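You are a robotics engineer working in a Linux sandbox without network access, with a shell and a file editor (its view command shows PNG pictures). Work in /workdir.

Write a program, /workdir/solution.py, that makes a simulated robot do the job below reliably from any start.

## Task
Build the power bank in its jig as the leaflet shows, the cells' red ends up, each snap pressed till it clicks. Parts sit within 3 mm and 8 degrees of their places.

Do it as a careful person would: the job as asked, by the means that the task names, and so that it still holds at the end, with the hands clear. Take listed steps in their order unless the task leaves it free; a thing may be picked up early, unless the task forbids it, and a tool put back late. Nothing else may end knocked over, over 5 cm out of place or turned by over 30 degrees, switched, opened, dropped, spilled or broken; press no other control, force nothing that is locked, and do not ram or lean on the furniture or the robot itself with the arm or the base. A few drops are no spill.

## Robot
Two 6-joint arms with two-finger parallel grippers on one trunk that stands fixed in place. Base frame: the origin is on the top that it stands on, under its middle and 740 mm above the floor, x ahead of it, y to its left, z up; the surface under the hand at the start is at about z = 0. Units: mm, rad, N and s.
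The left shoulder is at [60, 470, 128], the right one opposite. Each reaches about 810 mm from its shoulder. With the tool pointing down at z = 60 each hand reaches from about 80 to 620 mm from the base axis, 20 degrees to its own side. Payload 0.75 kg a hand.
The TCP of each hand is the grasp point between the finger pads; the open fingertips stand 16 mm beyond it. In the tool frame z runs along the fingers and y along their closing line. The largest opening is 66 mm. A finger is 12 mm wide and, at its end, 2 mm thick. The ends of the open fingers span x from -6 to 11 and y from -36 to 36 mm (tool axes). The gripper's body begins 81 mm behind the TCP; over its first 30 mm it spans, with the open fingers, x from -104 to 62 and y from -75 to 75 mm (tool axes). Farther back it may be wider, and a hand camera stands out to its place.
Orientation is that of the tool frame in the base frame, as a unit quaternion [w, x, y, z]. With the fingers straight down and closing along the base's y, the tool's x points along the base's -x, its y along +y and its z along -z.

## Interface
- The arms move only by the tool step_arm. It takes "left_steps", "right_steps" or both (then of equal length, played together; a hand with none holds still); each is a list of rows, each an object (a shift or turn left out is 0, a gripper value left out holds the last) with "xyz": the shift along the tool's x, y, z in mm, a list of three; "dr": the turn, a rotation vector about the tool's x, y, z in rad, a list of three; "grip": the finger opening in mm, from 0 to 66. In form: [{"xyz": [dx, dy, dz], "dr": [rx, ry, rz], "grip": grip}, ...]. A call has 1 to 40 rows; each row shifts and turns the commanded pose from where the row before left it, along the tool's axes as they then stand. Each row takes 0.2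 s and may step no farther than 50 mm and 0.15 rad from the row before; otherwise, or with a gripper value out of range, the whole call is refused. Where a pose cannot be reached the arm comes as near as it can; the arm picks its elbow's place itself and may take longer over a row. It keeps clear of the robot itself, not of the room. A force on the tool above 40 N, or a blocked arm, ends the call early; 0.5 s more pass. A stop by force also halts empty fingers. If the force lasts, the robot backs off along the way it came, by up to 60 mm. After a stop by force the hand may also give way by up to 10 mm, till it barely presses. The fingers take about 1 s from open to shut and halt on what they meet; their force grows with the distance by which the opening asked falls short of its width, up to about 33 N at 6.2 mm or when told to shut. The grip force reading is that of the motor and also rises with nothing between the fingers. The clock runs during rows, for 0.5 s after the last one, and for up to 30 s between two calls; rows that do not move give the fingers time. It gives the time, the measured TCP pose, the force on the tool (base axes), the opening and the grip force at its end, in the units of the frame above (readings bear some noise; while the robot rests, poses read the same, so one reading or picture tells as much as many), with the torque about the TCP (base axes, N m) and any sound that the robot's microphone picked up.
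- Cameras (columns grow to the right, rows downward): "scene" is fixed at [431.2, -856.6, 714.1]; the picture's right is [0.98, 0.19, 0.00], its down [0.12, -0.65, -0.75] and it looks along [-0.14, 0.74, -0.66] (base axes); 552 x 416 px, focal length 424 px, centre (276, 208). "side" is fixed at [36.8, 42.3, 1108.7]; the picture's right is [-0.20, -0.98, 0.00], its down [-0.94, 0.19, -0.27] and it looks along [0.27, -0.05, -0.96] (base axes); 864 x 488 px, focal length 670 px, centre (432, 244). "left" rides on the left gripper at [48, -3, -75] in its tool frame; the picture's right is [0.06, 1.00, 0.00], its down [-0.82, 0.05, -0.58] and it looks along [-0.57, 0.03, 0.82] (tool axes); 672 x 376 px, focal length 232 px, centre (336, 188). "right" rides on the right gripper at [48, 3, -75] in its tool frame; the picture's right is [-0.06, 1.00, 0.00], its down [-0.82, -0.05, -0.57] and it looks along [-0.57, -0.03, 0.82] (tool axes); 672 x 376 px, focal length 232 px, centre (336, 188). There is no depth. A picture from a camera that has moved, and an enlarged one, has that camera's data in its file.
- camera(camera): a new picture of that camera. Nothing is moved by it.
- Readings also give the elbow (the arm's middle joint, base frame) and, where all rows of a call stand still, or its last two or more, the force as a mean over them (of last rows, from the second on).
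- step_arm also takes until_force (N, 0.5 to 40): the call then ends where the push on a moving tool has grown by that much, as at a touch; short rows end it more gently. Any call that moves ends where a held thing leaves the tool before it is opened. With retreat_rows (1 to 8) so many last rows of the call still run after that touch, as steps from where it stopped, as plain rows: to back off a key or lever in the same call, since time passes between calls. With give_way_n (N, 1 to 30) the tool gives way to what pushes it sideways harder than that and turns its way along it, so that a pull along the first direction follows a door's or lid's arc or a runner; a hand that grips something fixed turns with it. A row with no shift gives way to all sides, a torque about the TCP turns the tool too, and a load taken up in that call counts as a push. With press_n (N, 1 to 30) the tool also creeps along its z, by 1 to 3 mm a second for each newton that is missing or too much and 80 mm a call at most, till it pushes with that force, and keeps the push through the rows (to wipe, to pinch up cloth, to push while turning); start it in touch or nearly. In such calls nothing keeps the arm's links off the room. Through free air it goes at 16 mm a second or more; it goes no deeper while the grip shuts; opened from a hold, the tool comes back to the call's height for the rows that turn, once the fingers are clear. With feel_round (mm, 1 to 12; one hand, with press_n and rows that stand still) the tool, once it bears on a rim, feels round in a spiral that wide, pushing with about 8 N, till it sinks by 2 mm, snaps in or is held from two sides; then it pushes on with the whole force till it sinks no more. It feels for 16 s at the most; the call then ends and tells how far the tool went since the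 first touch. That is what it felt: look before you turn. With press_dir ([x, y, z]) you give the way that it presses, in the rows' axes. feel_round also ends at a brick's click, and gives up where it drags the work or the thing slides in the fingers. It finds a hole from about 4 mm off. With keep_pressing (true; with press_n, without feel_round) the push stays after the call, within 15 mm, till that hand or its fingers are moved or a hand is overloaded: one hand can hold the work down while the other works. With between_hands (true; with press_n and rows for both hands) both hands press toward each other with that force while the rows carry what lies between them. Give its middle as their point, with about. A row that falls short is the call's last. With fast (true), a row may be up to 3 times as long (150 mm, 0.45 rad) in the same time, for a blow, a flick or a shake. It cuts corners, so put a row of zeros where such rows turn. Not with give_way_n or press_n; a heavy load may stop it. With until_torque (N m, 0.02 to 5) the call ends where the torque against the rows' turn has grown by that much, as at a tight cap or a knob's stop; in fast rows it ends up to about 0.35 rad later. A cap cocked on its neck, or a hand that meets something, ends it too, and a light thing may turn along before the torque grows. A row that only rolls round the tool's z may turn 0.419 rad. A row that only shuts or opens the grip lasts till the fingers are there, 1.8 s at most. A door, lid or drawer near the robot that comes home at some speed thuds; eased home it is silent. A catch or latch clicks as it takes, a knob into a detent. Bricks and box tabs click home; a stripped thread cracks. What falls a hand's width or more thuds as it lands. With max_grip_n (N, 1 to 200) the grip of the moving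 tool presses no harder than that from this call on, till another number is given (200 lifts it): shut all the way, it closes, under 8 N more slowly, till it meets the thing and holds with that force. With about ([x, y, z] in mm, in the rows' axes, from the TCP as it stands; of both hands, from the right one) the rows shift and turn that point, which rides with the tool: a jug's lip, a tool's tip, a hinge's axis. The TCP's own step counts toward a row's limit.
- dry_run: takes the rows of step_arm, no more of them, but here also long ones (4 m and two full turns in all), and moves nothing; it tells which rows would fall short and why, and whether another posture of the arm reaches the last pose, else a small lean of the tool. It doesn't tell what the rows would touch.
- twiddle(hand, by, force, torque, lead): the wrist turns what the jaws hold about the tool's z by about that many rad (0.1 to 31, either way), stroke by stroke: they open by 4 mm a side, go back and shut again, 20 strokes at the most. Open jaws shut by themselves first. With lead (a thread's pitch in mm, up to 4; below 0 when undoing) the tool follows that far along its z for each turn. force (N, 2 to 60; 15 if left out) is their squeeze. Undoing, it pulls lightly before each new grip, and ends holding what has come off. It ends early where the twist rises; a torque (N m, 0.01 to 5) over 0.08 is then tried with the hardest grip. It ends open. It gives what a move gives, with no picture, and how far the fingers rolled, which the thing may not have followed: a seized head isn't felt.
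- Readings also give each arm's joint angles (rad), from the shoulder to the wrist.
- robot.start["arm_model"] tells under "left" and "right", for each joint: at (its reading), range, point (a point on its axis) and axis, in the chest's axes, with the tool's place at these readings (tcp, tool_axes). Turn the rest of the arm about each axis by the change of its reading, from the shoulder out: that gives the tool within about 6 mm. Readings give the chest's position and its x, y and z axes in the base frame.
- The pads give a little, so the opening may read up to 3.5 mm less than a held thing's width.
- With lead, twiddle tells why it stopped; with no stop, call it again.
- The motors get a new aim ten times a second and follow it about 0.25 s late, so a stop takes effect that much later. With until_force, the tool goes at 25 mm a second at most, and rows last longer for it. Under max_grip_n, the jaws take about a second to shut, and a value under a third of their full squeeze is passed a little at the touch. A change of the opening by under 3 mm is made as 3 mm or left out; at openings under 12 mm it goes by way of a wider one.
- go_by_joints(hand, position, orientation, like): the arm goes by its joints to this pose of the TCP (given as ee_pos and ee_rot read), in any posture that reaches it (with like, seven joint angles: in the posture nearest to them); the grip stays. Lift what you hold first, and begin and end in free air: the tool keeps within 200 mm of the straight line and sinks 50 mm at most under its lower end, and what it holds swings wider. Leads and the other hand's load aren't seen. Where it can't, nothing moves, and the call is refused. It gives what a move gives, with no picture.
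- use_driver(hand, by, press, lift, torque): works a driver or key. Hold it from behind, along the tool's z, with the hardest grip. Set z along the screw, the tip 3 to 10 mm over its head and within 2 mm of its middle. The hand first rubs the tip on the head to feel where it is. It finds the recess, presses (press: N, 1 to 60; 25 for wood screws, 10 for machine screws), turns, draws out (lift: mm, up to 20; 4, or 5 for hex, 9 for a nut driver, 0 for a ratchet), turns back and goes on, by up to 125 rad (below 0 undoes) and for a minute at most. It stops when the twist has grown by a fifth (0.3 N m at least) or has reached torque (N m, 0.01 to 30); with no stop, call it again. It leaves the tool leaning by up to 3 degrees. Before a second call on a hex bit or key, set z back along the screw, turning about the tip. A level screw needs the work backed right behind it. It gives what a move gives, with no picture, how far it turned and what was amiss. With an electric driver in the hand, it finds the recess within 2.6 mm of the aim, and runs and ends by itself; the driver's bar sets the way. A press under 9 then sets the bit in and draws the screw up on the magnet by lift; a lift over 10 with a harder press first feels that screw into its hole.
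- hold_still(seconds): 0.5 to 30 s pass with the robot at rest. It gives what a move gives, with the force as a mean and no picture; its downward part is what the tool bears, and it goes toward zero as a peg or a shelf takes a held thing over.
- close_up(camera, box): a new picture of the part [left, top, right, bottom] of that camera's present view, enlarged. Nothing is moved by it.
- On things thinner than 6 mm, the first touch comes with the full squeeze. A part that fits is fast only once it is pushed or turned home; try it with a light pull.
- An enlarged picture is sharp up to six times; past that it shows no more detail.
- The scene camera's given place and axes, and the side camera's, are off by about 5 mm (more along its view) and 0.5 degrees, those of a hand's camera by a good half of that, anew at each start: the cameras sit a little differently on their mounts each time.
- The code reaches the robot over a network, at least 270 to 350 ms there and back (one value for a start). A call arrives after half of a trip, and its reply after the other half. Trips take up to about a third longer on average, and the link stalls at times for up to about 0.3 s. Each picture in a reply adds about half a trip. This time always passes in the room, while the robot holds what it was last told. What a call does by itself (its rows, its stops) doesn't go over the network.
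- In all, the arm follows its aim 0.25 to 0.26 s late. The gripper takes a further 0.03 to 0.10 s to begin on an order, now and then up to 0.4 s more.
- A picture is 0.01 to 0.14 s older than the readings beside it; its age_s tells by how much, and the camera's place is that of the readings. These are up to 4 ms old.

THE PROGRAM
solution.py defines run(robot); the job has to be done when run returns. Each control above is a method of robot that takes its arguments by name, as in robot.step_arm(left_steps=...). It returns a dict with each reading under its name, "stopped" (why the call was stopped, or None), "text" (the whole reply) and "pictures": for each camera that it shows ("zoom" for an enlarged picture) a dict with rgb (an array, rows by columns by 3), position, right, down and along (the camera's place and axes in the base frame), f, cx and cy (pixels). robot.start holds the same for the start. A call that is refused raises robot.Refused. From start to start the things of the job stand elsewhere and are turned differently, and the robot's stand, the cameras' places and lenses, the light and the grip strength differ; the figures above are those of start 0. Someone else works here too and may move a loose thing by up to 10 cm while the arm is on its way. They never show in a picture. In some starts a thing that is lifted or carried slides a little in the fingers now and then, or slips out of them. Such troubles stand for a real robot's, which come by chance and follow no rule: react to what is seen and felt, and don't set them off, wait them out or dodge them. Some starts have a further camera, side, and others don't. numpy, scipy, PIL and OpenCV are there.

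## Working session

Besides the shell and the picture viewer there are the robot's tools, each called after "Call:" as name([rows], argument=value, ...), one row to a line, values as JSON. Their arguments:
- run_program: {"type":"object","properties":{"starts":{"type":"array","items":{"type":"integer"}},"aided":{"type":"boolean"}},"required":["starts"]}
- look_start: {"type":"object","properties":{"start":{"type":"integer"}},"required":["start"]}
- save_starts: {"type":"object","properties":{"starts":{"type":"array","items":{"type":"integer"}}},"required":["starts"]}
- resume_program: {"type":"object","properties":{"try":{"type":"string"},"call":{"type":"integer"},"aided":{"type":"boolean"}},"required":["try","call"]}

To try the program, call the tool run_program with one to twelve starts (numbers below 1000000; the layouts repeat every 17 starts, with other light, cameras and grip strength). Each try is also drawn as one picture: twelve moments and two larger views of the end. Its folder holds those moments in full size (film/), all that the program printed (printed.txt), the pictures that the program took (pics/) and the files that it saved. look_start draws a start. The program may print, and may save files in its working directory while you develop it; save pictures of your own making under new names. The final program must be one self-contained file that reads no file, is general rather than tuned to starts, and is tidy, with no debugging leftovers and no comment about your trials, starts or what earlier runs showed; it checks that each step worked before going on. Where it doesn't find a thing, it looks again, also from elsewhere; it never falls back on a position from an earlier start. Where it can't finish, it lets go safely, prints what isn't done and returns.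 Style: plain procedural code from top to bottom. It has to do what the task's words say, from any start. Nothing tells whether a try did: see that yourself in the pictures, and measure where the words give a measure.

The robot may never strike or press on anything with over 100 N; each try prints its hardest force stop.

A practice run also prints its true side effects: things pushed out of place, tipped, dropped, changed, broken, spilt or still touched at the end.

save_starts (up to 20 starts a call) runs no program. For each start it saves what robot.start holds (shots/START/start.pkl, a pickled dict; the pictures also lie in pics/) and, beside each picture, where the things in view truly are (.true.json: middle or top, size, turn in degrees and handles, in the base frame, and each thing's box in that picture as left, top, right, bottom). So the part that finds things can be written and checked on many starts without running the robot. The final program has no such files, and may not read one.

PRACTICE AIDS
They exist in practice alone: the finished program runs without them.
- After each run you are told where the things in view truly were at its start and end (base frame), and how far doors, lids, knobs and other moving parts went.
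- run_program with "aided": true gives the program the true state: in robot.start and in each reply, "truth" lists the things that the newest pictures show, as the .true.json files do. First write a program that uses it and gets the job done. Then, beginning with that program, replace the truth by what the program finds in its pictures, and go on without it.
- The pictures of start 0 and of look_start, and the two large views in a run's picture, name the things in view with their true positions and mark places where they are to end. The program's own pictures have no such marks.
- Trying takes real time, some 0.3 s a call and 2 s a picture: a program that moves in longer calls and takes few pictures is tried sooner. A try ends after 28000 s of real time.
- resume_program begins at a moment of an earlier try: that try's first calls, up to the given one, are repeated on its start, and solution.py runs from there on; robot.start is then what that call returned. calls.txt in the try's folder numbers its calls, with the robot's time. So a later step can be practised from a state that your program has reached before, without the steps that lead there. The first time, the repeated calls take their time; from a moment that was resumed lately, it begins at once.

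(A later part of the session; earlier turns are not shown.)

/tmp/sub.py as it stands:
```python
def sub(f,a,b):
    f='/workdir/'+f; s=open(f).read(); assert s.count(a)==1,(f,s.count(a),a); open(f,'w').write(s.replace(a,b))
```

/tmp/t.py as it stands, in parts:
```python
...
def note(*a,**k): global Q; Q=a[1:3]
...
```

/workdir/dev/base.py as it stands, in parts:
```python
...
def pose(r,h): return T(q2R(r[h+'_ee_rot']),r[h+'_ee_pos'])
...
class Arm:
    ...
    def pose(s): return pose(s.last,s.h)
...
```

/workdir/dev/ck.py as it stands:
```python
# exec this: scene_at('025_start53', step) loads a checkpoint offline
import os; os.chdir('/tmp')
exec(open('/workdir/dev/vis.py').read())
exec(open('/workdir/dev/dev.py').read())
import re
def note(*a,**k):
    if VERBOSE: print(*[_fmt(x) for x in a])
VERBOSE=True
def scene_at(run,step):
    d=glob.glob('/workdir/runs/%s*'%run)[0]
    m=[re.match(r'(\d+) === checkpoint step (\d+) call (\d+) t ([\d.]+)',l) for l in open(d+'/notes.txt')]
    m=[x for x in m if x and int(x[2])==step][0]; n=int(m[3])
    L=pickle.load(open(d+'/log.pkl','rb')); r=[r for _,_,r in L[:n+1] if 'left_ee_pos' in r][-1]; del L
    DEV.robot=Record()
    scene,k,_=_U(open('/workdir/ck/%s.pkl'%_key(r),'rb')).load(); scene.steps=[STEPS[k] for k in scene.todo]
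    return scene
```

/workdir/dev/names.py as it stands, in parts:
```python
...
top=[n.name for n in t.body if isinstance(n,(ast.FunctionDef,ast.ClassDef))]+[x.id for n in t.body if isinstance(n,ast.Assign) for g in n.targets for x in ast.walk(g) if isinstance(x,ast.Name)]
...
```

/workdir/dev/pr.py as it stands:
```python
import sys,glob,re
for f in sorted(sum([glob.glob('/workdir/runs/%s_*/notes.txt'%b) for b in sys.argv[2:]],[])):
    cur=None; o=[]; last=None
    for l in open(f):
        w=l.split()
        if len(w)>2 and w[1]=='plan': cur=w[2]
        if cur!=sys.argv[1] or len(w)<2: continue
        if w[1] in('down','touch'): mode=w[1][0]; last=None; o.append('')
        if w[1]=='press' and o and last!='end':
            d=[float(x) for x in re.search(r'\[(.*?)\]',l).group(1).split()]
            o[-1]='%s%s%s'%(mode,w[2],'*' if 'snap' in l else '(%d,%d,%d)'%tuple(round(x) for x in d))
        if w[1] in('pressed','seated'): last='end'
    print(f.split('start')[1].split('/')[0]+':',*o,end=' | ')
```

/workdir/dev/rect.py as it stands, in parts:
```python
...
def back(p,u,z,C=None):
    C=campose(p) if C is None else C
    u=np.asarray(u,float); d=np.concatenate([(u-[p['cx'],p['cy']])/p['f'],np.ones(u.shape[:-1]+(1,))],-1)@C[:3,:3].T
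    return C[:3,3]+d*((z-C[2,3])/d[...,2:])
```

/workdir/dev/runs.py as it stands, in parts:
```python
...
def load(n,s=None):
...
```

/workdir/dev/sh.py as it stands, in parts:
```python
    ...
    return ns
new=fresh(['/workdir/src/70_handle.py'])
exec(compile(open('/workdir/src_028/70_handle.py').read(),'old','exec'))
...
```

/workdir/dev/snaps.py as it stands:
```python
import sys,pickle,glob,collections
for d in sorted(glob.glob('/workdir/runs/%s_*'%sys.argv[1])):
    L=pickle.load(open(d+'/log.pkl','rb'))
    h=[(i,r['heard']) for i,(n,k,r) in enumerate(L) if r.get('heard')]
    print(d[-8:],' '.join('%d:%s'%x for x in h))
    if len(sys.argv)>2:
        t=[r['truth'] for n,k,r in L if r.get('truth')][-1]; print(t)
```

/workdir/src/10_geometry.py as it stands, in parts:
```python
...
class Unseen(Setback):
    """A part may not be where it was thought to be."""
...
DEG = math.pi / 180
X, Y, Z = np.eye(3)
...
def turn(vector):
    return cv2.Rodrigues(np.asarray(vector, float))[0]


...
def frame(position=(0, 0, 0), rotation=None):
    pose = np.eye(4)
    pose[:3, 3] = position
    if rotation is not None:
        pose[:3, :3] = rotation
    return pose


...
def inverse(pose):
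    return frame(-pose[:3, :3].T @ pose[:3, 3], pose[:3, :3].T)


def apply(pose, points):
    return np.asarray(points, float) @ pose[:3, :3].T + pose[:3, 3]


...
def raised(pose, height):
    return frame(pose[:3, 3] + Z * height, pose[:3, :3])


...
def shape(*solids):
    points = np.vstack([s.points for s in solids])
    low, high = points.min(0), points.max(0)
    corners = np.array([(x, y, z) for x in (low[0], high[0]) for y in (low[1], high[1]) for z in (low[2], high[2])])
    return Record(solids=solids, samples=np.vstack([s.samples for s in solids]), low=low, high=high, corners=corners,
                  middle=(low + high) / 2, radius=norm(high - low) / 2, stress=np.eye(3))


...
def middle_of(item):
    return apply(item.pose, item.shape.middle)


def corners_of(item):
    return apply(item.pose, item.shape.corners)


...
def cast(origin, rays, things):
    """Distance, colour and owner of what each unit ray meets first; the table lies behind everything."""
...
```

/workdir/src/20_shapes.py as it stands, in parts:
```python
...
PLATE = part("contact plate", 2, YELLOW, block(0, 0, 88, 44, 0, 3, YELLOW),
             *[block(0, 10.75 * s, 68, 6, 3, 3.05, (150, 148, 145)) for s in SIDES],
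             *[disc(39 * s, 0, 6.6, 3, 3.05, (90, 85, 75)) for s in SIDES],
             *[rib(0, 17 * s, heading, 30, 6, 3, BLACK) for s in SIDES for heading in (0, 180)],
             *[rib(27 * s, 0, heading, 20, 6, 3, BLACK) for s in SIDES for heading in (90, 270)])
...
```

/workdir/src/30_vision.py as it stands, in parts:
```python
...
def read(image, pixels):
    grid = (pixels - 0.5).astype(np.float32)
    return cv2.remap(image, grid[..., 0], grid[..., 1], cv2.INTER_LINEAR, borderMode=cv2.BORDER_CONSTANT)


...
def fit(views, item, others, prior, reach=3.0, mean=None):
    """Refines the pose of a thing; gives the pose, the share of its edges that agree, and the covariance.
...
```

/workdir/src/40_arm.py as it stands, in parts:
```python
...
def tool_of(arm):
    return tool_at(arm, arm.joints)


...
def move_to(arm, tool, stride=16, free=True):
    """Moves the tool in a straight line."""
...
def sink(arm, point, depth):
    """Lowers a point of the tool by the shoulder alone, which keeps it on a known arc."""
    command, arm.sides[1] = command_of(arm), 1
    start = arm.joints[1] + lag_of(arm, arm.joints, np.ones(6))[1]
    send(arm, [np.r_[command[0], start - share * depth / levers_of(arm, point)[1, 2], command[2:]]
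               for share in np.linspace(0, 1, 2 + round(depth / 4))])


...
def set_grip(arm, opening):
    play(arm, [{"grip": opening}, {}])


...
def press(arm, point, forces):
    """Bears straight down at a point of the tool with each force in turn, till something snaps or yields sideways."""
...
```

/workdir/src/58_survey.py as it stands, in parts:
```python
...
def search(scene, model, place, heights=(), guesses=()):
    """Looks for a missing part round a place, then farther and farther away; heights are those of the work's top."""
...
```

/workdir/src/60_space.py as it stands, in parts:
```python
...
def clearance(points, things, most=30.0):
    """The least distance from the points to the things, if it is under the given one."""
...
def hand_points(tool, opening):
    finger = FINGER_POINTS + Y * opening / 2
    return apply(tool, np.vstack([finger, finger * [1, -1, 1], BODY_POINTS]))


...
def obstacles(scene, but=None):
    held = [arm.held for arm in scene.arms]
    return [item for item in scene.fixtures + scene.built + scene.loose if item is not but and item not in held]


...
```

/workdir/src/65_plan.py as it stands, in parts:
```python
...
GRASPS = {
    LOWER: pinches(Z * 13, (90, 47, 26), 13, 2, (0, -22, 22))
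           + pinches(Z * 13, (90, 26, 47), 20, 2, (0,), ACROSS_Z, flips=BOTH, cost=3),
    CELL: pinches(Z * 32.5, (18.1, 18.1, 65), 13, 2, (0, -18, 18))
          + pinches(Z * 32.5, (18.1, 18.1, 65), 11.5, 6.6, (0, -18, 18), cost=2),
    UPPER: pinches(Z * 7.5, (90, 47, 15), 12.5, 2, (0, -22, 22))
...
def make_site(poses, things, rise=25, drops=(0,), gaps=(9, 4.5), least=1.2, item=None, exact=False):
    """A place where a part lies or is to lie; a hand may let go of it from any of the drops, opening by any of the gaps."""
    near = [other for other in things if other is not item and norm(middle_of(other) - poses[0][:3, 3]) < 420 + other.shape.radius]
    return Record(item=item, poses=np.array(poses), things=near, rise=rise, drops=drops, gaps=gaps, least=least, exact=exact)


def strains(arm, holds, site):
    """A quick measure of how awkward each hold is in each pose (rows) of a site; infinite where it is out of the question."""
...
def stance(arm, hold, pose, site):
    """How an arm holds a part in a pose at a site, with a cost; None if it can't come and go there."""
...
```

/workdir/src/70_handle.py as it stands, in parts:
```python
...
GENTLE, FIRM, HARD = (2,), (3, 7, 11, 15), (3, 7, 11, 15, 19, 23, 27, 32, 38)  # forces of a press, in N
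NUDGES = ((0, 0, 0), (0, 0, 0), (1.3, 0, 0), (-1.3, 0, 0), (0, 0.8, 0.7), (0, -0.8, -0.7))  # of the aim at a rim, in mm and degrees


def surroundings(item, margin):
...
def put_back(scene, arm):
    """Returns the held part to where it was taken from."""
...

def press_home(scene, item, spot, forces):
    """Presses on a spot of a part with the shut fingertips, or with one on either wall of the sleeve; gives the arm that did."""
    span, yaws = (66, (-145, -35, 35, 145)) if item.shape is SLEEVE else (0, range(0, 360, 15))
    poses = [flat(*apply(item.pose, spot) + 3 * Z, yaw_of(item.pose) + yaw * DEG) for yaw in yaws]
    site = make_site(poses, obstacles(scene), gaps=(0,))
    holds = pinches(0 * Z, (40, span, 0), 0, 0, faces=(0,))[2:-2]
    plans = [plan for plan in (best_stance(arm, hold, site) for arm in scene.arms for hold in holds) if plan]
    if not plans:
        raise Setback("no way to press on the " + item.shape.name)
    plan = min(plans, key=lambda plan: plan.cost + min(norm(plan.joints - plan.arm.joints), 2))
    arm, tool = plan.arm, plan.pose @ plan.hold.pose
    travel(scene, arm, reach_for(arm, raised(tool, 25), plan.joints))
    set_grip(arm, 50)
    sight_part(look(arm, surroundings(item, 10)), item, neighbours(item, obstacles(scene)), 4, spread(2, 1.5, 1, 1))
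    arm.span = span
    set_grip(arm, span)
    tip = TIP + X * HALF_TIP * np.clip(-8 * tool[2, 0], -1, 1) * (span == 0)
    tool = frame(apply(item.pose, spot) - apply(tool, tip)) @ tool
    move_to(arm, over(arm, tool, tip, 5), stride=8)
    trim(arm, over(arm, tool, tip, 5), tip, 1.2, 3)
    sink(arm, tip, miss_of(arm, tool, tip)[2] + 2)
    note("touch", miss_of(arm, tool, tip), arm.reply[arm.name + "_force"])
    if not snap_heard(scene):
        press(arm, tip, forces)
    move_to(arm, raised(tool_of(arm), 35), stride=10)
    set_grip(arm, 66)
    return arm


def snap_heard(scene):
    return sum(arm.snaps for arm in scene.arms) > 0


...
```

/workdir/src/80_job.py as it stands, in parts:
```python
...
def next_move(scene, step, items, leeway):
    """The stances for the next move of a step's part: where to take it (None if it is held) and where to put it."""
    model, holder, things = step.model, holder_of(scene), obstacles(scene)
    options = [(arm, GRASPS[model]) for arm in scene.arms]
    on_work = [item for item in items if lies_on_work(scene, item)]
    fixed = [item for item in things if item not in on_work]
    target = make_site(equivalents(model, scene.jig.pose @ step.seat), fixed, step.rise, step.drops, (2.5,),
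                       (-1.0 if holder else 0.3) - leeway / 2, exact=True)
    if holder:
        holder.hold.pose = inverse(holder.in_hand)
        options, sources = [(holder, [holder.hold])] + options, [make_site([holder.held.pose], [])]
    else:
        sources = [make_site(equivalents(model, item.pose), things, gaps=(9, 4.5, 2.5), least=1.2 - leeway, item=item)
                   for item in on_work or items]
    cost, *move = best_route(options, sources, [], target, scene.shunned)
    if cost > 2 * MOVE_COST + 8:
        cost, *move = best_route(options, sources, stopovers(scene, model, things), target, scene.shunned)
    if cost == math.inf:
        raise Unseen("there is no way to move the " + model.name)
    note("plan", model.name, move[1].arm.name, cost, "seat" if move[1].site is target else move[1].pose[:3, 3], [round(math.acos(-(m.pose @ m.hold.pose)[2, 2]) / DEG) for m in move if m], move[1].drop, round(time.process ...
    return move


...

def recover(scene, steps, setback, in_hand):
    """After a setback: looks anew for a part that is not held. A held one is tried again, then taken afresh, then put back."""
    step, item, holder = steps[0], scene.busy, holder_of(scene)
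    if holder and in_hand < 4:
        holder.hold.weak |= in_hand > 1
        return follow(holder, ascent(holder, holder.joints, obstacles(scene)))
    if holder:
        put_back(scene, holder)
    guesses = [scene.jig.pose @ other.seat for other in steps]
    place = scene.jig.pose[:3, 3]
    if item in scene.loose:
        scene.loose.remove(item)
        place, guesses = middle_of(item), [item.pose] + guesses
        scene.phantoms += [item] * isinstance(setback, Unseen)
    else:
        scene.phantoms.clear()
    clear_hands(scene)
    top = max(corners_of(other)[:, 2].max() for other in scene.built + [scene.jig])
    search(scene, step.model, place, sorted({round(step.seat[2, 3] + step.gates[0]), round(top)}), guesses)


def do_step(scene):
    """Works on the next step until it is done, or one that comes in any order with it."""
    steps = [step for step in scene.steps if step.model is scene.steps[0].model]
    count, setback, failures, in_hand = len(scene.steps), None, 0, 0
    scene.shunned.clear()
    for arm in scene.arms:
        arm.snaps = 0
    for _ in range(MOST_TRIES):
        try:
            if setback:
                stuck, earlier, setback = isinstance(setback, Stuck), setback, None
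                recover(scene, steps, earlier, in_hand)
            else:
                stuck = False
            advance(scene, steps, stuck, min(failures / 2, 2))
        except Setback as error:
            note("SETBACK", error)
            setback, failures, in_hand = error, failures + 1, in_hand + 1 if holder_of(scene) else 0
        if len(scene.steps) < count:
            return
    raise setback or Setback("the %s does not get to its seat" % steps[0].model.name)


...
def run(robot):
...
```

View /workdir/runs/031_start135/v/100.jpg

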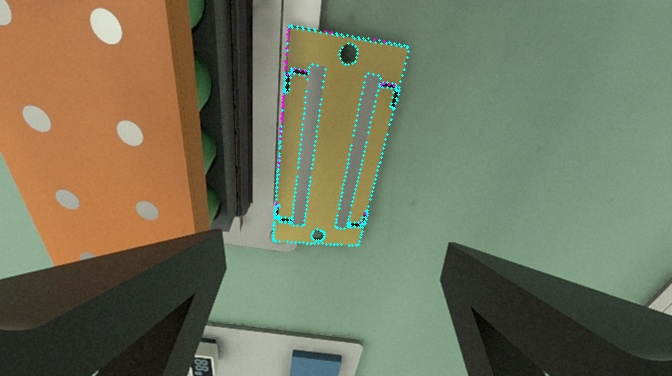

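```bash
cd /workdir && export OPENBLAS_NUM_THREADS=1 && grep "checkpoint step 10" runs/031_start135/notes.txt; grep -n "^PLATE\|^JIG" -A6 src/20_shapes.py | cut -c1-170; grep -n "^def hand_points" -A12 src/60_space.py; grep -n "^WEDGE\|^KNUCKLE\|^SLIDE\|^TIP\b" -A1 src/*.py | cut -c1-190; cat > /tmp/q.py <<'EOF'
exec(open('/workdir/dev/ck.py').read())
scene=scene_at('031_start135',10); print(scene.jig.pose[:3,3])
it=[i for i in scene.loose if i.shape is PLATE][0]
R=turn(Y*10*DEG)@turn(Z*-91*DEG); it.pose=frame(np.array([334,76.9,9.3])-R@PLATE.middle,R); print(corners_of(it).round(1)[:8], PLATE.middle)
things=[t for t in obstacles(scene) if t is not it]
arm=scene.arms[1]
for k,h in enumerate(GRASPS[PLATE]):
    tool=it.pose@h.pose
    if tool[2,2]>-0.5: continue
    site=make_site([it.pose],things,gaps=(9,4.5,2.5),least=-0.8,item=it)
    low=hand_points(tool,h.width+5)
    print(k,[round(float(strains(a,[h],site)[0,0]),1) for a in scene.arms],round(low[:,2].min(),1),[(t.shape.name,round(clearance(low,[t]),1)) for t in things if clearance(low,[t])<6],[bool(stance(a,h,it.pose,site)) for a in scene.arms])
EOF
python3 /tmp/q.py
```

```text
382 === checkpoint step 10 call 382 t 664.10 cpu 55
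22:JIG = part("jig", 2, STEEL, block(0, 0, 150, 103.8, 0, 6, STEEL, 6),
23-           *[disc(65 * sx, 42 * sy, 8.6, 6, 8, STEEL) for sx, sy in CORNERS],
24-           *surround(88, 48, [(6.9, 6), (6.9, 14.5), (16, 14.5), (16, 6)], STEEL),
25-           *surround(88, 48, [(5.4, 6), (5.4, 12), (6.9, 14.45), (6.9, 6)], SOOT),
26-           block(0, 0, 100, 57, 6, 10, (50, 50, 50), 4), *surround(94, 51, [(2, 10), (2, 16), (5, 16), (5, 10)], SOOT),
27-           *surround(93, 50, [(0.5, 10), (0.5, 19.2), (1.6, 21), (1.9, 21), (2.9, 19.2), (2.9, 10)], BLACK),
28-           *[disc(x, y, 12, 10, 10.1, STEEL) for x, y in SOCKETS])
--
36:PLATE = part("contact plate", 2, YELLOW, block(0, 0, 88, 44, 0, 3, YELLOW),
37-             *[block(0, 10.75 * s, 68, 6, 3, 3.05, (150, 148, 145)) for s in SIDES],
38-             *[disc(39 * s, 0, 6.6, 3, 3.05, (90, 85, 75)) for s in SIDES],
39-             *[rib(0, 17 * s, heading, 30, 6, 3, BLACK) for s in SIDES for heading in (0, 180)],
40-             *[rib(27 * s, 0, heading, 20, 6, 3, BLACK) for s in SIDES for heading in (90, 270)])
41-CIRCUIT = part("charging circuit", 1, BOARD, block(0, 0, 60, 40, 0, 2.2, BOARD),
42-               *[block(-19, 9 * s, 13.8, 7, 2.2, 14.7, (50, 85, 60)) for s in SIDES],
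41:def hand_points(tool, opening):
42-    finger = FINGER_POINTS + Y * opening / 2
43-    return apply(tool, np.vstack([finger, finger * [1, -1, 1], BODY_POINTS]))
44-
45-
46-def link_clearance(arm, joints, things):
47-    points = chain(arm, joints + arm.offsets)[2]
48-    forearm = np.linspace(points[2], points[4], 12)
49-    tall = [item for item in things if corners_of(item)[:, 2].max() > 100 and item.shape is not ARM_BASE]
50-    return min(clearance(forearm, tall, LINK_RADIUS + 30), forearm[:, 2].min() - TALLEST_LOOSE / 2) - LINK_RADIUS
51-
52-
53-def carried_points(arm, joints):
src/20_shapes.py:82:WEDGE = [(9.5, 0, 16), (9.6, 1.5, 16), (-0.2, 0, 16), (-0.2, 1.5, 16),
src/20_shapes.py-83-         (24.5, 7.6, -57.6), (24, 36.2, -57.6), (-28.1, 8.1, -57.6), (-24, 36.2, -57.6)]
src/20_shapes.py:84:KNUCKLE = [(16 + 10.5 * math.cos(a), y, -49 + 10.5 * math.sin(a)) for a in np.arange(12) * math.pi / 6 for y in (7, 29)]
src/20_shapes.py:85:SLIDE = [(x, y, z) for x in (-25, 22) for y in (7.5, 33) for z in (-57.6, -80)]
src/20_shapes.py-86-FINGERS = {side: shape(*[solid(np.array(points) * [1, side, 1], (30, 35, 30)) for points in (WEDGE, KNUCKLE, SLIDE)])
--
src/20_shapes.py:88:TIP, GRIP_POINT = np.array([4.6, 0, 16]), np.array([4.6, 0, 10])
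src/20_shapes.py-89-
[271.3  97.4   0. ]
[[312.7 121.3  10.6]
 [313.5 121.3  15.3]
 [356.  120.5   3. ]
 [356.8 120.5   7.7]
 [311.2  33.3  10.9]
 [312.   33.3  15.6]
 [354.5  32.5   3.3]
 [355.3  32.5   8. ]] [0.  0.  2.4]
0 [5.8, inf] -6.4 [('jig', np.float64(-3.3)), ('lower spacer', np.float64(-2.0)), ('cell', np.float64(-6.8)), ('cell', np.float64(1.1)), ('upper spacer', np.float64(-4.9))] [False, False]
1 [4.0, inf] 0.3 [('jig', np.float64(-3.0)), ('lower spacer', np.float64(0.6)), ('cell', np.float64(-7.9)), ('cell', np.float64(-1.8)), ('cell', np.float64(5.9)), ('upper spacer', np.float64(-6.1))] [False, False]
2 [2.5, inf] 0.4 [('jig', np.float64(-2.9)), ('lower spacer', np.float64(3.8)), ('cell', np.float64(-6.1)), ('cell', np.float64(-1.6)), ('cell', np.float64(2.1)), ('upper spacer', np.float64(-5.7))] [False, False]
3 [1.4, inf] 0.4 [('jig', np.float64(-2.9)), ('lower spacer', np.float64(4.9)), ('cell', np.float64(2.2)), ('cell', np.float64(-1.8)), ('cell', np.float64(2.5)), ('upper spacer', np.float64(-5.5))] [False, False]
4 [0.6, inf] 0.4 [('jig', np.float64(-2.9)), ('lower spacer', np.float64(5.2)), ('cell', np.float64(-0.5)), ('cell', np.float64(1.0)), ('cell', np.float64(1.7)), ('upper spacer', np.float64(-5.2))] [False, False]
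5 [0.5, inf] 0.4 [('jig', np.float64(-3.0)), ('lower spacer', np.float64(5.1)), ('cell', np.float64(4.2)), ('cell', np.float64(-0.6)), ('cell', np.float64(1.0)), ('upper spacer', np.float64(-4.5))] [False, False]
6 [2.9, inf] 0.5 [('jig', np.float64(-3.0)), ('lower spacer', np.float64(4.7)), ('cell', np.float64(0.2)), ('cell', np.float64(-0.1)), ('upper spacer', np.float64(-4.2))] [False, False]
7 [inf, 3.5] 0.5 [('jig', np.float64(-2.9)), ('lower spacer', np.float64(4.1)), ('cell', np.float64(-0.7)), ('upper spacer', np.float64(-4.4))] [False, False]
8 [inf, 2.9] 0.5 [('jig', np.float64(-2.9)), ('lower spacer', np.float64(3.4)), ('cell', np.float64(-0.1)), ('upper spacer', np.float64(-4.7))] [False, False]
9 [inf, 4.1] -1.9 [('jig', np.float64(-2.9)), ('tray', np.float64(-0.4)), ('lower spacer', np.float64(0.9)), ('cell', np.float64(4.8)), ('upper spacer', np.float64(-1.8))] [False, False]
10 [inf, 5.4] -31.7 [('jig', np.float64(-3.6)), ('tray', np.float64(-2.1)), ('lower spacer', np.float64(1.7))] [False, False]
22 [5.8, inf] -4.2 [('jig', np.float64(-2.6)), ('lower spacer', np.float64(-0.3)), ('cell', np.float64(-5.9)), ('cell', np.float64(1.4)), ('upper spacer', np.float64(-7.1))] [False, False]
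23 [4.0, inf] 2.5 [('jig', np.float64(-2.6)), ('lower spacer', np.float64(1.0)), ('cell', np.float64(-5.7)), ('cell', np.float64(-1.2)), ('upper spacer', np.float64(-5.9))] [False, False]
24 [2.5, inf] 2.5 [('jig', np.float64(-2.6)), ('lower spacer', np.float64(4.9)), ('cell', np.float64(-4.8)), ('cell', np.float64(-1.2)), ('cell', np.float64(3.0)), ('upper spacer', np.float64(-7.4))] [False, False]
25 [1.4, inf] 2.6 [('jig', np.float64(-2.5)), ('lower spacer', np.float64(5.3)), ('cell', np.float64(3.0)), ('cell', np.float64(-1.4)), ('cell', np.float64(2.9)), ('upper spacer', np.float64(-5.7))] [False, False]
26 [0.6, inf] 2.6 [('jig', np.float64(-2.5)), ('lower spacer', np.float64(5.6)), ('cell', np.float64(-0.1)), ('cell', np.float64(1.7)), ('cell', np.float64(2.1)), ('upper spacer', np.float64(-4.4))] [False, False]
27 [0.5, inf] 2.6 [('jig', np.float64(-2.6)), ('lower spacer', np.float64(5.5)), ('cell', np.float64(4.5)), ('cell', np.float64(-0.2)), ('cell', np.float64(3.2)), ('upper spacer', np.float64(-4.1))] [False, False]
28 [2.9, inf] 2.6 [('jig', np.float64(-2.6)), ('lower spacer', np.float64(5.1)), ('cell', np.float64(1.0)), ('cell', np.float64(1.2)), ('upper spacer', np.float64(-3.8))] [False, False]
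29 [inf, 3.5] 2.6 [('jig', np.float64(-2.6)), ('lower spacer', np.float64(4.5)), ('cell', np.float64(-0.3)), ('upper spacer', np.float64(-4.0))] [False, False]
30 [inf, 2.9] 2.7 [('jig', np.float64(-2.6)), ('lower spacer', np.float64(3.8)), ('cell', np.float64(0.4)), ('upper spacer', np.float64(-4.3))] [False, False]
31 [inf, 4.1] 0.3 [('jig', np.float64(-2.5)), ('tray', np.float64(-2.6)), ('lower spacer', np.float64(2.1)), ('cell', np.float64(5.1)), ('upper spacer', np.float64(-1.9))] [False, False]
32 [inf, 5.5] -29.5 [('jig', np.float64(-2.5)), ('tray', np.float64(-2.6)), ('lower spacer', np.float64(2.1))] [False, False]
```

```bash
cd /workdir && cat > dev/slips.py <<'EOF'
import glob,re,collections
C=collections.defaultdict(list); n=0
for f in sorted(glob.glob('/workdir/runs/0[23]*/notes.txt')):
    L=open(f).read().split('\n'); n+=1; run=f.split('/')[-2].replace('_start',':')
    for i,l in enumerate(L):
        m=re.search('SETBACK the (.*) slipped',l)
        if m:
            t='?'; res='end'
            for k in L[i+1:]:
                c=re.search('closer '+m[1]+r' ([\d.]+) \[(.*)\] (\d+)',k)
                if c and float(c[1])>.4: t='%s@%d'%(c[3],float(c[2].split()[2]))
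                if 'checkpoint' in k or 'DONE' in k: res=''; break
                if 'FAILED' in k: res=' FAIL '+run; break
            C[m[1]].append(t+res)
print(n,'runs')
for k,v in C.items(): print(k,len(v),v)
EOF
python3 dev/slips.py; grep -H "FAILED" runs/02[4-9]*/notes.txt runs/03*/notes.txt | cut -c6-110; grep -n "stopped\|40" runs/031_start127/calls.txt | grep -i "forc" | head -3 | cut -c1-200; grep -B3 -A3 -i "overload\|above 40\|force" runs/031_start127/notes.txt | cut -c1-150 | head -20
```

```text
85 runs
cell 24 ['81@13', '92@4', '93@2', '82@11', '1@33', '1@33', '87@8', '1@33', '89@9', '88@8', '2@45', '1@36', '1@33', '91@9', '1@36', '1@34', '1@34', '1@33', '89@9', '89@8', '89@8', '90@7', '1@34', '1@35']
upper spacer 6 ['8@73 FAIL 021:36', '0@10', '0@13', '0@13', '1@15', '0@11']
sleeve 4 ['1@58', '1@40', '1@58', '0@43']
contact plate 6 ['0@4', '1@80', '1@16', '10@13', '10@13', '10@9 FAIL 031:135']
lower spacer 2 ['0@12', '90@23']
025_start53/notes.txt:652 FAILED no way to move the sleeve
025_start55/notes.txt:717 FAILED no way to move the torch emitter
027_start87/notes.txt:611 FAILED no way to move the torch emitter
027_start89/notes.txt:645 FAILED no way to move the charge display
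031_start135/notes.txt:949 FAILED there is no way to move the contact plate
```

```bash
cd /workdir && sed -n 196,262p src/40_arm.py; grep -n "^STIFFNESS" src/*.py
```

```text
def joint_path(arm, start, goal):
    """Joint readings along an even swing of all joints."""
    poses = [tool_at(arm, start + (goal - start) * share) for share in np.linspace(0, 1, 7)]
    steps = np.array([difference(b, a) for a, b in zip(poses, poses[1:])])
    count = math.floor(6 * max(norm(steps[:, :3], axis=1).max() / 40, norm(steps[:, 3:], axis=1).max() / 0.135))
    shares = np.cumsum([0.4] + [1] * count + [0.5, 0.2])
    return [start + (goal - start) * share / shares[-1] for share in shares]


def levers_of(arm, point):
    """How far a point of the tool moves for each rad of each joint."""
    tool, axes, points = chain(arm, arm.joints + arm.offsets)
    return np.cross(axes, apply(tool, point) - points)


def change_for(levers, shift):
    """The turns of base, shoulder and wrist that shift a point with these levers."""
    used = levers * np.array([1, 1, 0, 0, 1, 0])[:, None]
    return used @ np.linalg.solve(used.T @ used + 25 ** 2 * np.eye(3), shift)


def miss_of(arm, tool, point):
    return apply(tool_of(arm), point) - apply(tool, point)


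def command_of(arm):
    if arm.command is None or solve_joints(arm, arm.command, arm.joints) is None:
        regain_command(arm)
    return solve_joints(arm, arm.command, arm.joints)


def send(arm, commands):
    play(arm, rows_for(arm, commands) + [{}])


def move_to(arm, tool, stride=16, free=True):
    """Moves the tool in a straight line."""
    start, path = tool_of(arm), [arm.joints]
    change = difference(tool, start)
    count = max(1, math.ceil(norm(change[:3]) / stride), math.ceil(norm(change[3:]) / 0.12))
    for k in range(1, count + 1):
        path.append(reach_for(arm, nudge(start, change * k / count), path[-1]))
    follow(arm, path[1:], free)


def trim(arm, tool, point, sideways, upward):
    """Brings a point of the tool within so many mm of its aim, shaking the base and the wrist loose from their friction."""
    play_of = (lag_of(arm, arm.joints, np.ones(6)) - lag_of(arm, arm.joints, -np.ones(6))) / 2
    command = command_of(arm) - arm.sides * play_of * [1, 0.8, 0.8, 1, 1, 1]
    for attempt in range(7):
        if norm(arm.reply[arm.name + "_force"]) > 19:
            return ease_off(arm)
        levers = levers_of(arm, point)
        change = change_for(levers, -miss_of(arm, tool, point))
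        height = abs(change[1] * levers[1, 2])
        if norm(change[[0, 4]] @ levers[[0, 4]]) < sideways * (1 + attempt / 8) and height < upward * (1 + attempt / 8):
            break
        command = command + change * (0.8 if attempt else 1) * [1, height > upward, 1, 1, 1, 1]
        shakes = [command + SHAKE * share for share in (1, -0.8, 0.6, -0.45, 0.3, -0.15, 0)]
        if height > upward:
            for shake, lift in zip(shakes, (-play_of[1] - 0.014, -play_of[1] - 0.014, 0, 0.8 * play_of[1], 0.8 * play_of[1])):
                shake[1] += lift
        send(arm, shakes)
        arm.sides = np.zeros(6)

src/40_arm.py:9:STIFFNESS = np.array([43, 265, 227, 10.4, 37, 10.4]) * 1000  # N mm for each rad between command and joint
```

```bash
cd /workdir && sed -n 108,196p src/40_arm.py; sed -n 20,40p src/60_space.py; grep -n "^class " -A2 src/*.py | cut -c1-150; python3 - <<'EOF'
import pickle
L=pickle.load(open('/workdir/runs/031_start127/log.pkl','rb'))
for i,(n,k,r) in enumerate(L):
    if r.get('stopped'): print(i,n,str(r['stopped'])[:100],r.get('right_force'),r.get('left_force')); j=i
import subprocess
print(subprocess.run("awk '$1>=%d && $1<=%d' /workdir/runs/031_start127/notes.txt | cut -c1-120"%(j-9,j+5),shell=True,capture_output=True,text=True).stdout)
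EOF
```

```text
    arm.opening = reply[arm.name + "_opening"]
    arm.reply = reply


def rows_between(start, goal):
    shift, rotation = goal[:3, 3] - start[:3, 3], turn_vector(start[:3, :3].T @ goal[:3, :3])
    count = max(1, math.ceil(norm(shift) / 48), math.ceil(norm(rotation) / 0.145))
    return [{"xyz": (shift @ start[:3, :3] @ turn(rotation * k / count) / count).tolist(), "dr": (rotation / count).tolist()}
            for k in range(count)]


def ask(arm, control, **arguments):
    """Calls a control of the robot, and counts the snaps that were heard to shut meanwhile, less those that popped open."""
    try:
        reply = getattr(arm.robot, control)(**arguments)
    except arm.robot.Refused as refusal:
        arm.command = None
        raise Setback("the robot refused: %s" % refusal)
    heard = str(reply.get("heard"))
    arm.snaps += heard.count("snap") - heard.count("pop")
    return reply


def has_load(arm):
    return arm.held is not None and arm.opening > arm.width - 5


def play(arm, rows, may_stop=False):
    """Sends rows to the arm; False if the arm did not run them as told."""
    for first in range(0, len(rows), 40):
        reply = ask(arm, "step_arm", **{arm.name + "_steps": rows[first:first + 40]})
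        take_readings(arm, reply)
        stopped = reply["stopped"] or "out of reach" in reply["text"]
        if stopped:
            arm.command = None
        if arm.held is not None and ("left the tool" in str(stopped) or not has_load(arm)):
            item, arm.held = arm.held, None
            item.pose = tool_of(arm) @ arm.in_hand
            raise Setback("the %s slipped out of the hand" % item.shape.name)
        if stopped and not may_stop:
            raise Setback("the %s arm was stopped: %s" % (arm.name, stopped))
        if stopped:
            return False
    return True


def regain_command(arm):
    """Gives the arm an absolute aim, so that later rows start from a known command."""
    pose = chain(arm, arm.joints)[0]
    x, y, z, w = Rotation.from_matrix(pose[:3, :3]).as_quat()
    like = np.insert(arm.joints, 2, 0.0).tolist()
    take_readings(arm, ask(arm, "go_by_joints", hand=arm.name, position=pose[:3, 3].tolist(), orientation=[w, x, y, z], like=like))
    arm.command, arm.sides = pose, np.zeros(6)


def lag_of(arm, joints, sides):
    """How far the command lies from each joint while it moves to the given side."""
    lag = np.where(sides > 0, arm.lag[1], arm.lag[-1])
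    lever = norm((chain(arm, joints)[0][:3, 3] - arm.points[1])[:2])
    lag[1] += SHOULDER_LAG_PER_MM[1 if sides[1] > 0 else -1] * lever
    return lag


def rows_for(arm, commands):
    rows = []
    for command in commands:
        goal = chain(arm, command)[0]
        rows += rows_between(arm.command, goal)
        arm.command = goal
    return rows


def follow(arm, path, free=True):
    """Runs through a list of joint readings, commanding each joint ahead of its aim by its lag."""
    commands, aims, sides = [command_of(arm)], arm.joints.copy(), np.zeros(6)
    for joints in path:
        moving = abs(joints - aims) > 7e-4
        sides = np.where(moving, np.sign(joints - aims), sides)
        lag, slack = lag_of(arm, joints, sides), commands[-1] - aims
        if (abs(lag - slack) * moving).max() > 0.008 and norm(joints - aims) < 0.08:
            commands.append(np.where(moving, aims + 0.85 * lag + 0.15 * slack, commands[-1]))
        commands.append(np.where(moving, joints + lag, commands[-1]))
        travel, aims = joints - arm.joints, np.where(moving, joints, aims)
    arm.sides = np.where(sides == 0, arm.sides, sides)
    send(arm, commands[1:])
    for k in range(6):
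        if free and 0.005 < travel[k] * sides[k] < 0.25:
            arm.lag[sides[k]][k] += 0.25 * np.clip(aims[k] - arm.joints[k], -0.01, 0.01)

BODY_POINTS = np.vstack([box_surface((-32, -75, -104), (32, 75, -81), 16), box_surface((30, -24, -110), (70, 24, -62), 16),
                         box_surface((-112, -27, -170), (-45, 27, -92), 16), box_surface((-45, -45, -215), (45, 45, -104), 26)])
LINK_RADIUS = 48
TALLEST_LOOSE = 66


def clearance(points, things, most=30.0):
    """The least distance from the points to the things, if it is under the given one."""
    low, high = points.min(0), points.max(0)
    for item in things:
        corners = corners_of(item)
        if (corners.min(0) - high).max() > most or (low - corners.max(0)).max() > most:
            continue
        local = apply(inverse(item.pose), points)
        local = local[np.maximum(item.shape.low - local, local - item.shape.high).max(1) < most]
        for piece in item.shape.solids if len(local) else []:
            if np.ptp(piece.points[:, 2]) > 0.2:
                most = min(most, (local @ piece.planes[:, :3].T + piece.planes[:, 3]).max(1).min())
    return most


src/10_geometry.py:19:class Record:
src/10_geometry.py-20-    """A bundle of named values."""
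src/10_geometry.py-21-
--
src/10_geometry.py:26:class Setback(Exception):
src/10_geometry.py-27-    """A step did not go as planned."""
src/10_geometry.py-28-
--
src/10_geometry.py:30:class Unseen(Setback):
src/10_geometry.py-31-    """A part may not be where it was thought to be."""
src/10_geometry.py-32-
--
src/10_geometry.py:34:class Stuck(Setback):
src/10_geometry.py-35-    """A part lies at its seat but has to be taken out again."""
src/10_geometry.py-36-
668 step_arm stopped in row 3 (right hand): the force on the tool passed its limit at 40 N (the readings are from [0.6, 1.8, 1.9] [1.5, -0.3, -0.4]
660 touch [-0.   0.7  1.1] [-1.9, -2.9, 6.1]
661   press 3 [-0.   0.1 -0.1] [-2.2, -3.7, 6.8] None None
662   press 7 [-0.1  0.2 -0.3] [1.1, 2.3, 11.7] None None
663   press 11 [-0.7  0.1 -1. ] [0.4, 4.3, 20.4] None None
664   press 15 [-0.9  0.  -1.1] [-0.9, -1.0, 19.3] None None
665   press 19 [-1.   0.  -1.2] [0.3, 0.8, 24.2] None None
666   press 23 [-1.1  0.1 -1.3] [3.4, 7.4, 31.2] None None
667   press 27 [-1.1 -0.1 -1.5] [-0.5, 1.8, 30.3] None None
668   press 32 [-1.9  0.3 -0.1] [0.6, 1.8, 1.9] None stopped in row 3 (ri
673 base 0.00 0.00 [0. 0. 0. 0. 0. 0.] [0. 0. 0. 0. 0. 0.] #166
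```

```bash
cd /workdir && awk '$1>=640 && $1<=740' runs/031_start127/notes.txt | grep -v " base \| held " | cut -c1-130; python3 dev/snaps.py 031; python3 dev/pr.py top 031; echo; python3 dev/pr.py sleeve 031; echo; grep -n "^CAP" -A5 src/20_shapes.py | cut -c1-170
```

```text
641 over [0.4 0.1 5.7] [-0.5, -0.2, -2.4]
642 sunk [ 0.4  0.2 -1.9] [-0.2, -2.1, 7.1] None
643 sunk more [ 0.8  0.2 -2.1] [1.2, 1.2, 14.0] None
644 down [0.5 0.4 4. ] [3.1, 6.2, 2.9]
645   press 3 [ 0.1 -0.  -0.3] [-0.3, -1.7, 5.9] None None
646   press 7 [ 0.5 -0.  -0.6] [-1.1, -0.2, 11.1] None None
647   press 11 [ 0.7  0.1 -0.9] [-2.5, -2.4, 15.8] None None
648   press 15 [ 0.9  0.2 -1. ] [1.9, 2.2, 21.7] None None
649 pressed [1.3 0.5 3.3] 0
653 seated 0.97 [-0.3  1.6  1.5  4.4  0.5 -0.1] #164
656 sight top cap 0.87 0.97 [ 0.9 -0.5  2.6  0.1  0.2  1.5] #165
660 touch [-0.   0.7  1.1] [-1.9, -2.9, 6.1]
661   press 3 [-0.   0.1 -0.1] [-2.2, -3.7, 6.8] None None
662   press 7 [-0.1  0.2 -0.3] [1.1, 2.3, 11.7] None None
663   press 11 [-0.7  0.1 -1. ] [0.4, 4.3, 20.4] None None
664   press 15 [-0.9  0.  -1.1] [-0.9, -1.0, 19.3] None None
665   press 19 [-1.   0.  -1.2] [0.3, 0.8, 24.2] None None
666   press 23 [-1.1  0.1 -1.3] [3.4, 7.4, 31.2] None None
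667   press 27 [-1.1 -0.1 -1.5] [-0.5, 1.8, 30.3] None None
668   press 32 [-1.9  0.3 -0.1] [0.6, 1.8, 1.9] None stopped in row 3 (ri
674 seated 0.98 [ 0.2  0.7  0.9 -0.3  0.6  0.2] #167
677 sight top cap 0.70 0.84 [-0.5 -0.4  0.8 -0.3  0.5 -0.2] #168
680 touch [-0.9 -0.2  0.3] [-2.3, -3.9, 4.7]
681   press 3 [-0.   0.1 -0.1] [1.1, 0.7, 8.4] None None
682   press 7 [-0.1  0.1 -0.4] [2.3, 3.5, 16.2] None None
683   press 11 [-0.4 -0.2 -1.3] [1.3, 1.6, 17.6] snap None
688 seated 0.88 [-0.1 -0.2 -0.6 -0.2  0.1  0.1] #170
689 === checkpoint step 16 call 689 t 1231.10 cpu 95
689 plan red knob right 19.36 seat [2, 0] 1 97
692 sight red knob 0.77 0.92 [ 0.5  1.  -0.6  0.1 -0.1 -0.2] #171
692 flips [23.2 23.3]
694 sight red knob 0.69 0.95 [ 0.5 -0.1  0.5 -0.  -0.3  0.6] #172
697 gripped 11.50 13 [ 0.2 -0.1  0.7] 33.00
699 plan red knob right 17.03 seat [1] 0 97
710 over [0.4 0.  5.2] [1.2, 2.3, 1.2]
711 sunk [ 0.5  0.  -2.2] [0.4, -1.1, 1.0] None
711 down [ 0.5  0.  -0.2] [0.4, -1.1, 1.0]
712   press 3 [ 0.1 -0.1 -0.7] [-0.4, 0.0, 8.0] None None
713   press 7 [ 0.2 -0.  -0.9] [0.2, 1.8, 17.0] None None
714   press 11 [ 0.1 -0.2 -1. ] [-1.3, -0.3, 16.5] None None
715   press 15 [ 0.  -0.2 -1. ] [0.4, 1.8, 23.0] None None
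716 pressed [ 0.7  0.  -1.1] 0
720 seated 0.97 [ 1.  -0.2  2.1  1.4  2.   0.1] #179
723 sight red knob 0.83 0.94 [ 0.5 -0.1  0.   0.2 -0.2  0. ] #180
726 touch [ 0.2 -0.2 -0.8] [-0.9, -1.8, 6.2]
727   press 3 [ 0.3  0.5 -0.2] [2.3, 3.7, 11.2] None None
728   press 7 [ 0.1 -0.3 -1. ] [1.5, 2.2, 15.7] snap None
733 seated 0.96 [ 0.7 -0.   0.9  1.8  2.6 -0.1] #182
733 ALL DONE
start117 449:snap 483:snap 515:snap 610:snap 655:snap 706:snap
start127 445:snap 476:snap 519:snap 601:snap 683:snap 728:snap
start128 449:snap 497:snap 523:snap 590:snap 642:snap 684:snap
start129 448:snap 495:snap 532:snap 597:snap 644:snap 681:snap
start130 452:snap 497:snap 541:snap 611:snap 689:snap 738:snap
start131 436:snap 478:snap 507:snap 508:pop 509:snap 574:snap 778:snap 818:snap
start132 426:snap 456:snap 494:snap 555:snap 611:snap 648:snap
start133 425:thud 520:snap 551:snap 577:snap 656:snap 710:snap 749:snap
start134 421:snap 450:snap 451:pop 466:snap 512:snap 601:snap 664:snap 714:snap
start135 
start136 443:snap 484:snap 527:snap 626:snap 685:snap 717:snap
start137 483:snap 511:snap 552:snap 638:snap 689:snap 729:snap
117: d15(-1,-2,0) | 127: d15(1,0,-1) t32(-2,0,0) t11* | 128: d15(0,-1,-1) t23* | 129: d15* | 130: d15(0,-1,0) t15* | 131: d15(-1,-1,0) t11* | 132: d15(0,0,-1) t23* | 133: d15(0,1,0) t19* | 134: d15(-1,-2,0) t15* | 135: | 136: d15(0,-2,0) t15* | 137: d15(0,0,0) t15* | 
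117: d15* | 127: d15(0,-1,-1) t23* | 128: d11* | 129: d11* | 130: d15* | 131: d15* | 132: d15* | 133: d11* | 134: d15* | 135: | 136: d15* | 137: d15(0,0,-1) t19* | 
59:CAP = part("top cap", 1, SOOT, block(0, 0, 94.6, 51.6, 0, 5.5, BLACK), block(0, 0, 100, 57, 5.5, 13.5, SOOT, 2),
60-           *[block(-19, 9 * s, 15.2, 8.2, 13.6, 13.7, STEEL) for s in SIDES],
61-           *[block(-19, 9 * s, 12.4, 5.8, 13.7, 13.8, PORT) for s in SIDES],
62-           block(13, 7, 24, 16, 13.6, 13.7, TEAL, 2), disc(19, -12, 11, 13.6, 13.7, (210, 198, 85)),
63-           *[rib(36, 0, heading, 6.5, 13, 13.5, SOOT) for heading in QUARTERS])
64-KNOB = part("red knob", ROUND, RED, disc(0, 0, 13.1, 0, 7, RED))
```

```bash
cd /workdir && cp -r src src_031 && cat > /tmp/e.py <<'EOF'
exec(open('/workdir/dev/sub.py').read())
f='src/70_handle.py'
sub(f,'''def press_home(scene, item, spot, forces):
    """Presses on a spot of a part with the shut fingertips, or with one on either wall of the sleeve; gives the arm that did."""
''','''def touch(scene, item, spot):
    """Sets the shut fingertips on a spot of a part, or one on either wall of the sleeve; gives the arm and its touching point."""
''')
sub(f,'''    if not snap_heard(scene):
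        press(arm, tip, forces)
    move_to(arm, raised(tool_of(arm), 35), stride=10)
    set_grip(arm, 66)
    return arm
''','''    return arm, tip


def lift_off(arm):
    move_to(arm, raised(tool_of(arm), 35), stride=10)
    set_grip(arm, 66)


def press_home(scene, item, spot, forces):
    """Presses on a spot of a part; gives the arm that did."""
    arm, tip = touch(scene, item, spot)
    if not snap_heard(scene):
        press(arm, tip, forces)
    lift_off(arm)
    return arm


def drag_clear(scene, item):
    """Drags a low part toward open ground, with the fingertips on its top."""
    above = middle_of(item) + 100 * Z
    arm, tip = touch(scene, item, apply(inverse(item.pose), above - Z * cast(above, -Z[None], [item])[0][0]))
    others = [other for other in obstacles(scene) if other is not item]
    points = np.vstack([apply(item.pose, item.shape.samples[:, :3]), hand_points(tool_of(arm), arm.span)])
    shifts = [turn(Z * angle * DEG) @ X * DRAG for angle in range(0, 360, 30)]
    rooms = [min(np.mean([clearance(points + shift * share, others, DRAG) for share in (0.2, 0.5, 1)]),
                 cv2.pointPolygonTest(np.float32(scene.table), (middle_of(item) + shift)[:2].tolist(), True) / 2) for shift in shifts]
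    shift = shifts[np.argmax(rooms)]
    note("drag", shift, np.array(rooms))
    for _ in range(3):
        sink(arm, tip, 3)
        move_to(arm, frame(shift / 3 - 2 * Z) @ tool_of(arm), stride=5, free=False)
        note("dragged", apply(tool_of(arm), tip), arm.reply[arm.name + "_force"])
    item.pose = frame(shift) @ item.pose
    lift_off(arm)
''')
sub(f,'''  # of the aim at a rim, in mm and degrees
''','''  # of the aim at a rim, in mm and degrees
DRAG = 45  # how far a part is dragged that the fingers can't get round
''')
sub('src/10_geometry.py','''class Stuck(Setback):''','''class Cramped(Unseen):
    """No grasp fits round a part where it seems to be."""


class Stuck(Setback):''')
f='src/80_job.py'
sub(f,'raise Unseen("there is no way to move','raise Cramped("there is no way to move')
sub(f,'''def recover(scene, steps, setback, in_hand):
    """After a setback: looks anew for a part that is not held. A held one is tried again, then taken afresh, then put back."""
''','''def recover(scene, steps, setback, failures, in_hand):
    """After a setback: looks anew for a part that is not held, and drags it into the open if no grasp will fit.

    A held one is tried again, then taken afresh, then put back.
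    """
''')
sub(f,'''        put_back(scene, holder)
    guesses''','''        put_back(scene, holder)
    elif isinstance(setback, Cramped) and failures > 2 and corners_of(item)[:, 2].max() < 36:
        drag_clear(scene, item)
    guesses''')
sub(f,"recover(scene, steps, earlier, in_hand)","recover(scene, steps, earlier, failures, in_hand)")
EOF
python3 /tmp/e.py; python3 dev/names.py; python3 build.py dev m1; grep -n "phantom" src/*.py | cut -c1-200; grep -n "^def cast" -A14 src/*.py | cut -c1-170
```

```text
undefined []
unused ['run', 'run'] dup ['_rec', 'TRAY', '_m', 'run']
src/55_find.py:261:        item.score -= 0.15 * sum(phantom.shape is model and same_place(item, phantom) for phantom in scene.phantoms)
src/80_job.py:30:                  busy=None, shunned=[], phantoms=[])
src/80_job.py:118:        scene.phantoms += [item] * isinstance(setback, Unseen)
src/80_job.py:120:        scene.phantoms.clear()
src/10_geometry.py:211:def cast(origin, rays, things):
src/10_geometry.py-212-    """Distance, colour and owner of what each unit ray meets first; the table lies behind everything."""
src/10_geometry.py-213-    distance = np.full(len(rays), 1e4)
src/10_geometry.py-214-    colour = np.tile(np.array(TABLE, float), (len(rays), 1))
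src/10_geometry.py-215-    owner = np.full(len(rays), -1)
src/10_geometry.py-216-    for number, item in enumerate(things):
src/10_geometry.py-217-        start = apply(inverse(item.pose), origin)
src/10_geometry.py-218-        local = rays @ item.pose[:3, :3]
src/10_geometry.py-219-        to_middle = item.shape.middle - start
src/10_geometry.py-220-        if (to_middle @ to_middle - (local @ to_middle) ** 2).min() > item.shape.radius ** 2:
src/10_geometry.py-221-            continue
src/10_geometry.py-222-        for piece in item.shape.solids:
src/10_geometry.py-223-            to_middle = piece.middle - start
src/10_geometry.py-224-            near = np.flatnonzero(to_middle @ to_middle - (local @ to_middle) ** 2 < piece.radius ** 2)
src/10_geometry.py-225-            if not len(near):
```

Call:
resume_program(try="031_start135", call=382, aided=true)

```text
start 135: the program ran to its end; ended at 1497 s after 469 calls; force stops 1, the hardest at 40 N; side effects: none; picture: runs/032_start135/film.png
truly, at the start (base frame, mm): round cell middle [205.0, 206.0, 33.0], turned 27.0 degrees; round cell middle [364.0, 177.0, 33.0], turned -171.0 degrees; round cell middle [123.0, -35.0, 33.0], turned 49.0 degrees; round cell middle [373.0, 235.0, 33.0], turned -82.0 degrees; round cell middle [403.0, 185.0, 33.0], turned -57.0 degrees; round cell middle [161.0, 279.0, 33.0], turned 69.0 degrees; round cell middle [148.0, 86.0, 33.0], turned -43.0 degrees; round cell middle [373.0, 354.0, 33.0], turned -18.0 degrees; lower cell spacer middle [457.0, 368.0, 13.0], turned -80.0 degrees; upper cell spacer middle [423.0, 75.0, 11.0], turned 90.0 degrees; contact plate middle [337.0, -95.0, 14.0], turned -90.0 degrees; charging circuit middle [163.0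, -240.0, 8.0], turned -20.0 degrees; charge display middle [264.0, -63.0, 18.0], turned -90.0 degrees; torch emitter middle [263.0, -113.0, 18.0], turned -90.0 degrees; blue sleeve middle [483.0, -229.0, 28.0], turned -110.0 degrees; top cap middle [337.0, -214.0, 14.0], turned -90.0 degrees
truly, at the end (base frame, mm): round cell middle [254.0, 89.0, 42.0], turned 6.0 degrees; round cell middle [254.0, 110.0, 42.0], turned 107.0 degrees; round cell middle [276.0, 67.0, 42.0], turned 77.0 degrees; round cell middle [276.0, 110.0, 42.0], turned -98.0 degrees; round cell middle [275.0, 89.0, 42.0], turned -71.0 degrees; round cell middle [255.0, 68.0, 42.0], turned 34.0 degrees; round cell middle [275.0, 132.0, 42.0], turned 49.0 degrees; round cell middle [254.0, 132.0, 42.0], turned -62.0 degrees; lower cell spacer middle [265.0, 100.0, 23.0], turned -90.0 degrees; upper cell spacer middle [265.0, 100.0, 74.0], turned 91.0 degrees; contact plate middle [265.0, 100.0, 80.0], turned -89.0 degrees; charging circuit middle [265.0, 100.0, 89.0], turned -89.0 degrees; charge display middle [272.0, 87.0, 89.0], turned -89.0 degrees; torch emitter middle [253.0, 80.0, 89.0], turned -90.0 degrees; blue sleeve middle [264.0, 100.0, 58.0], turned -90.0 degrees; top cap middle [264.0, 100.0, 102.0], turned -90.0 degrees
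ALL DONE
wall 978 cpu 57
```

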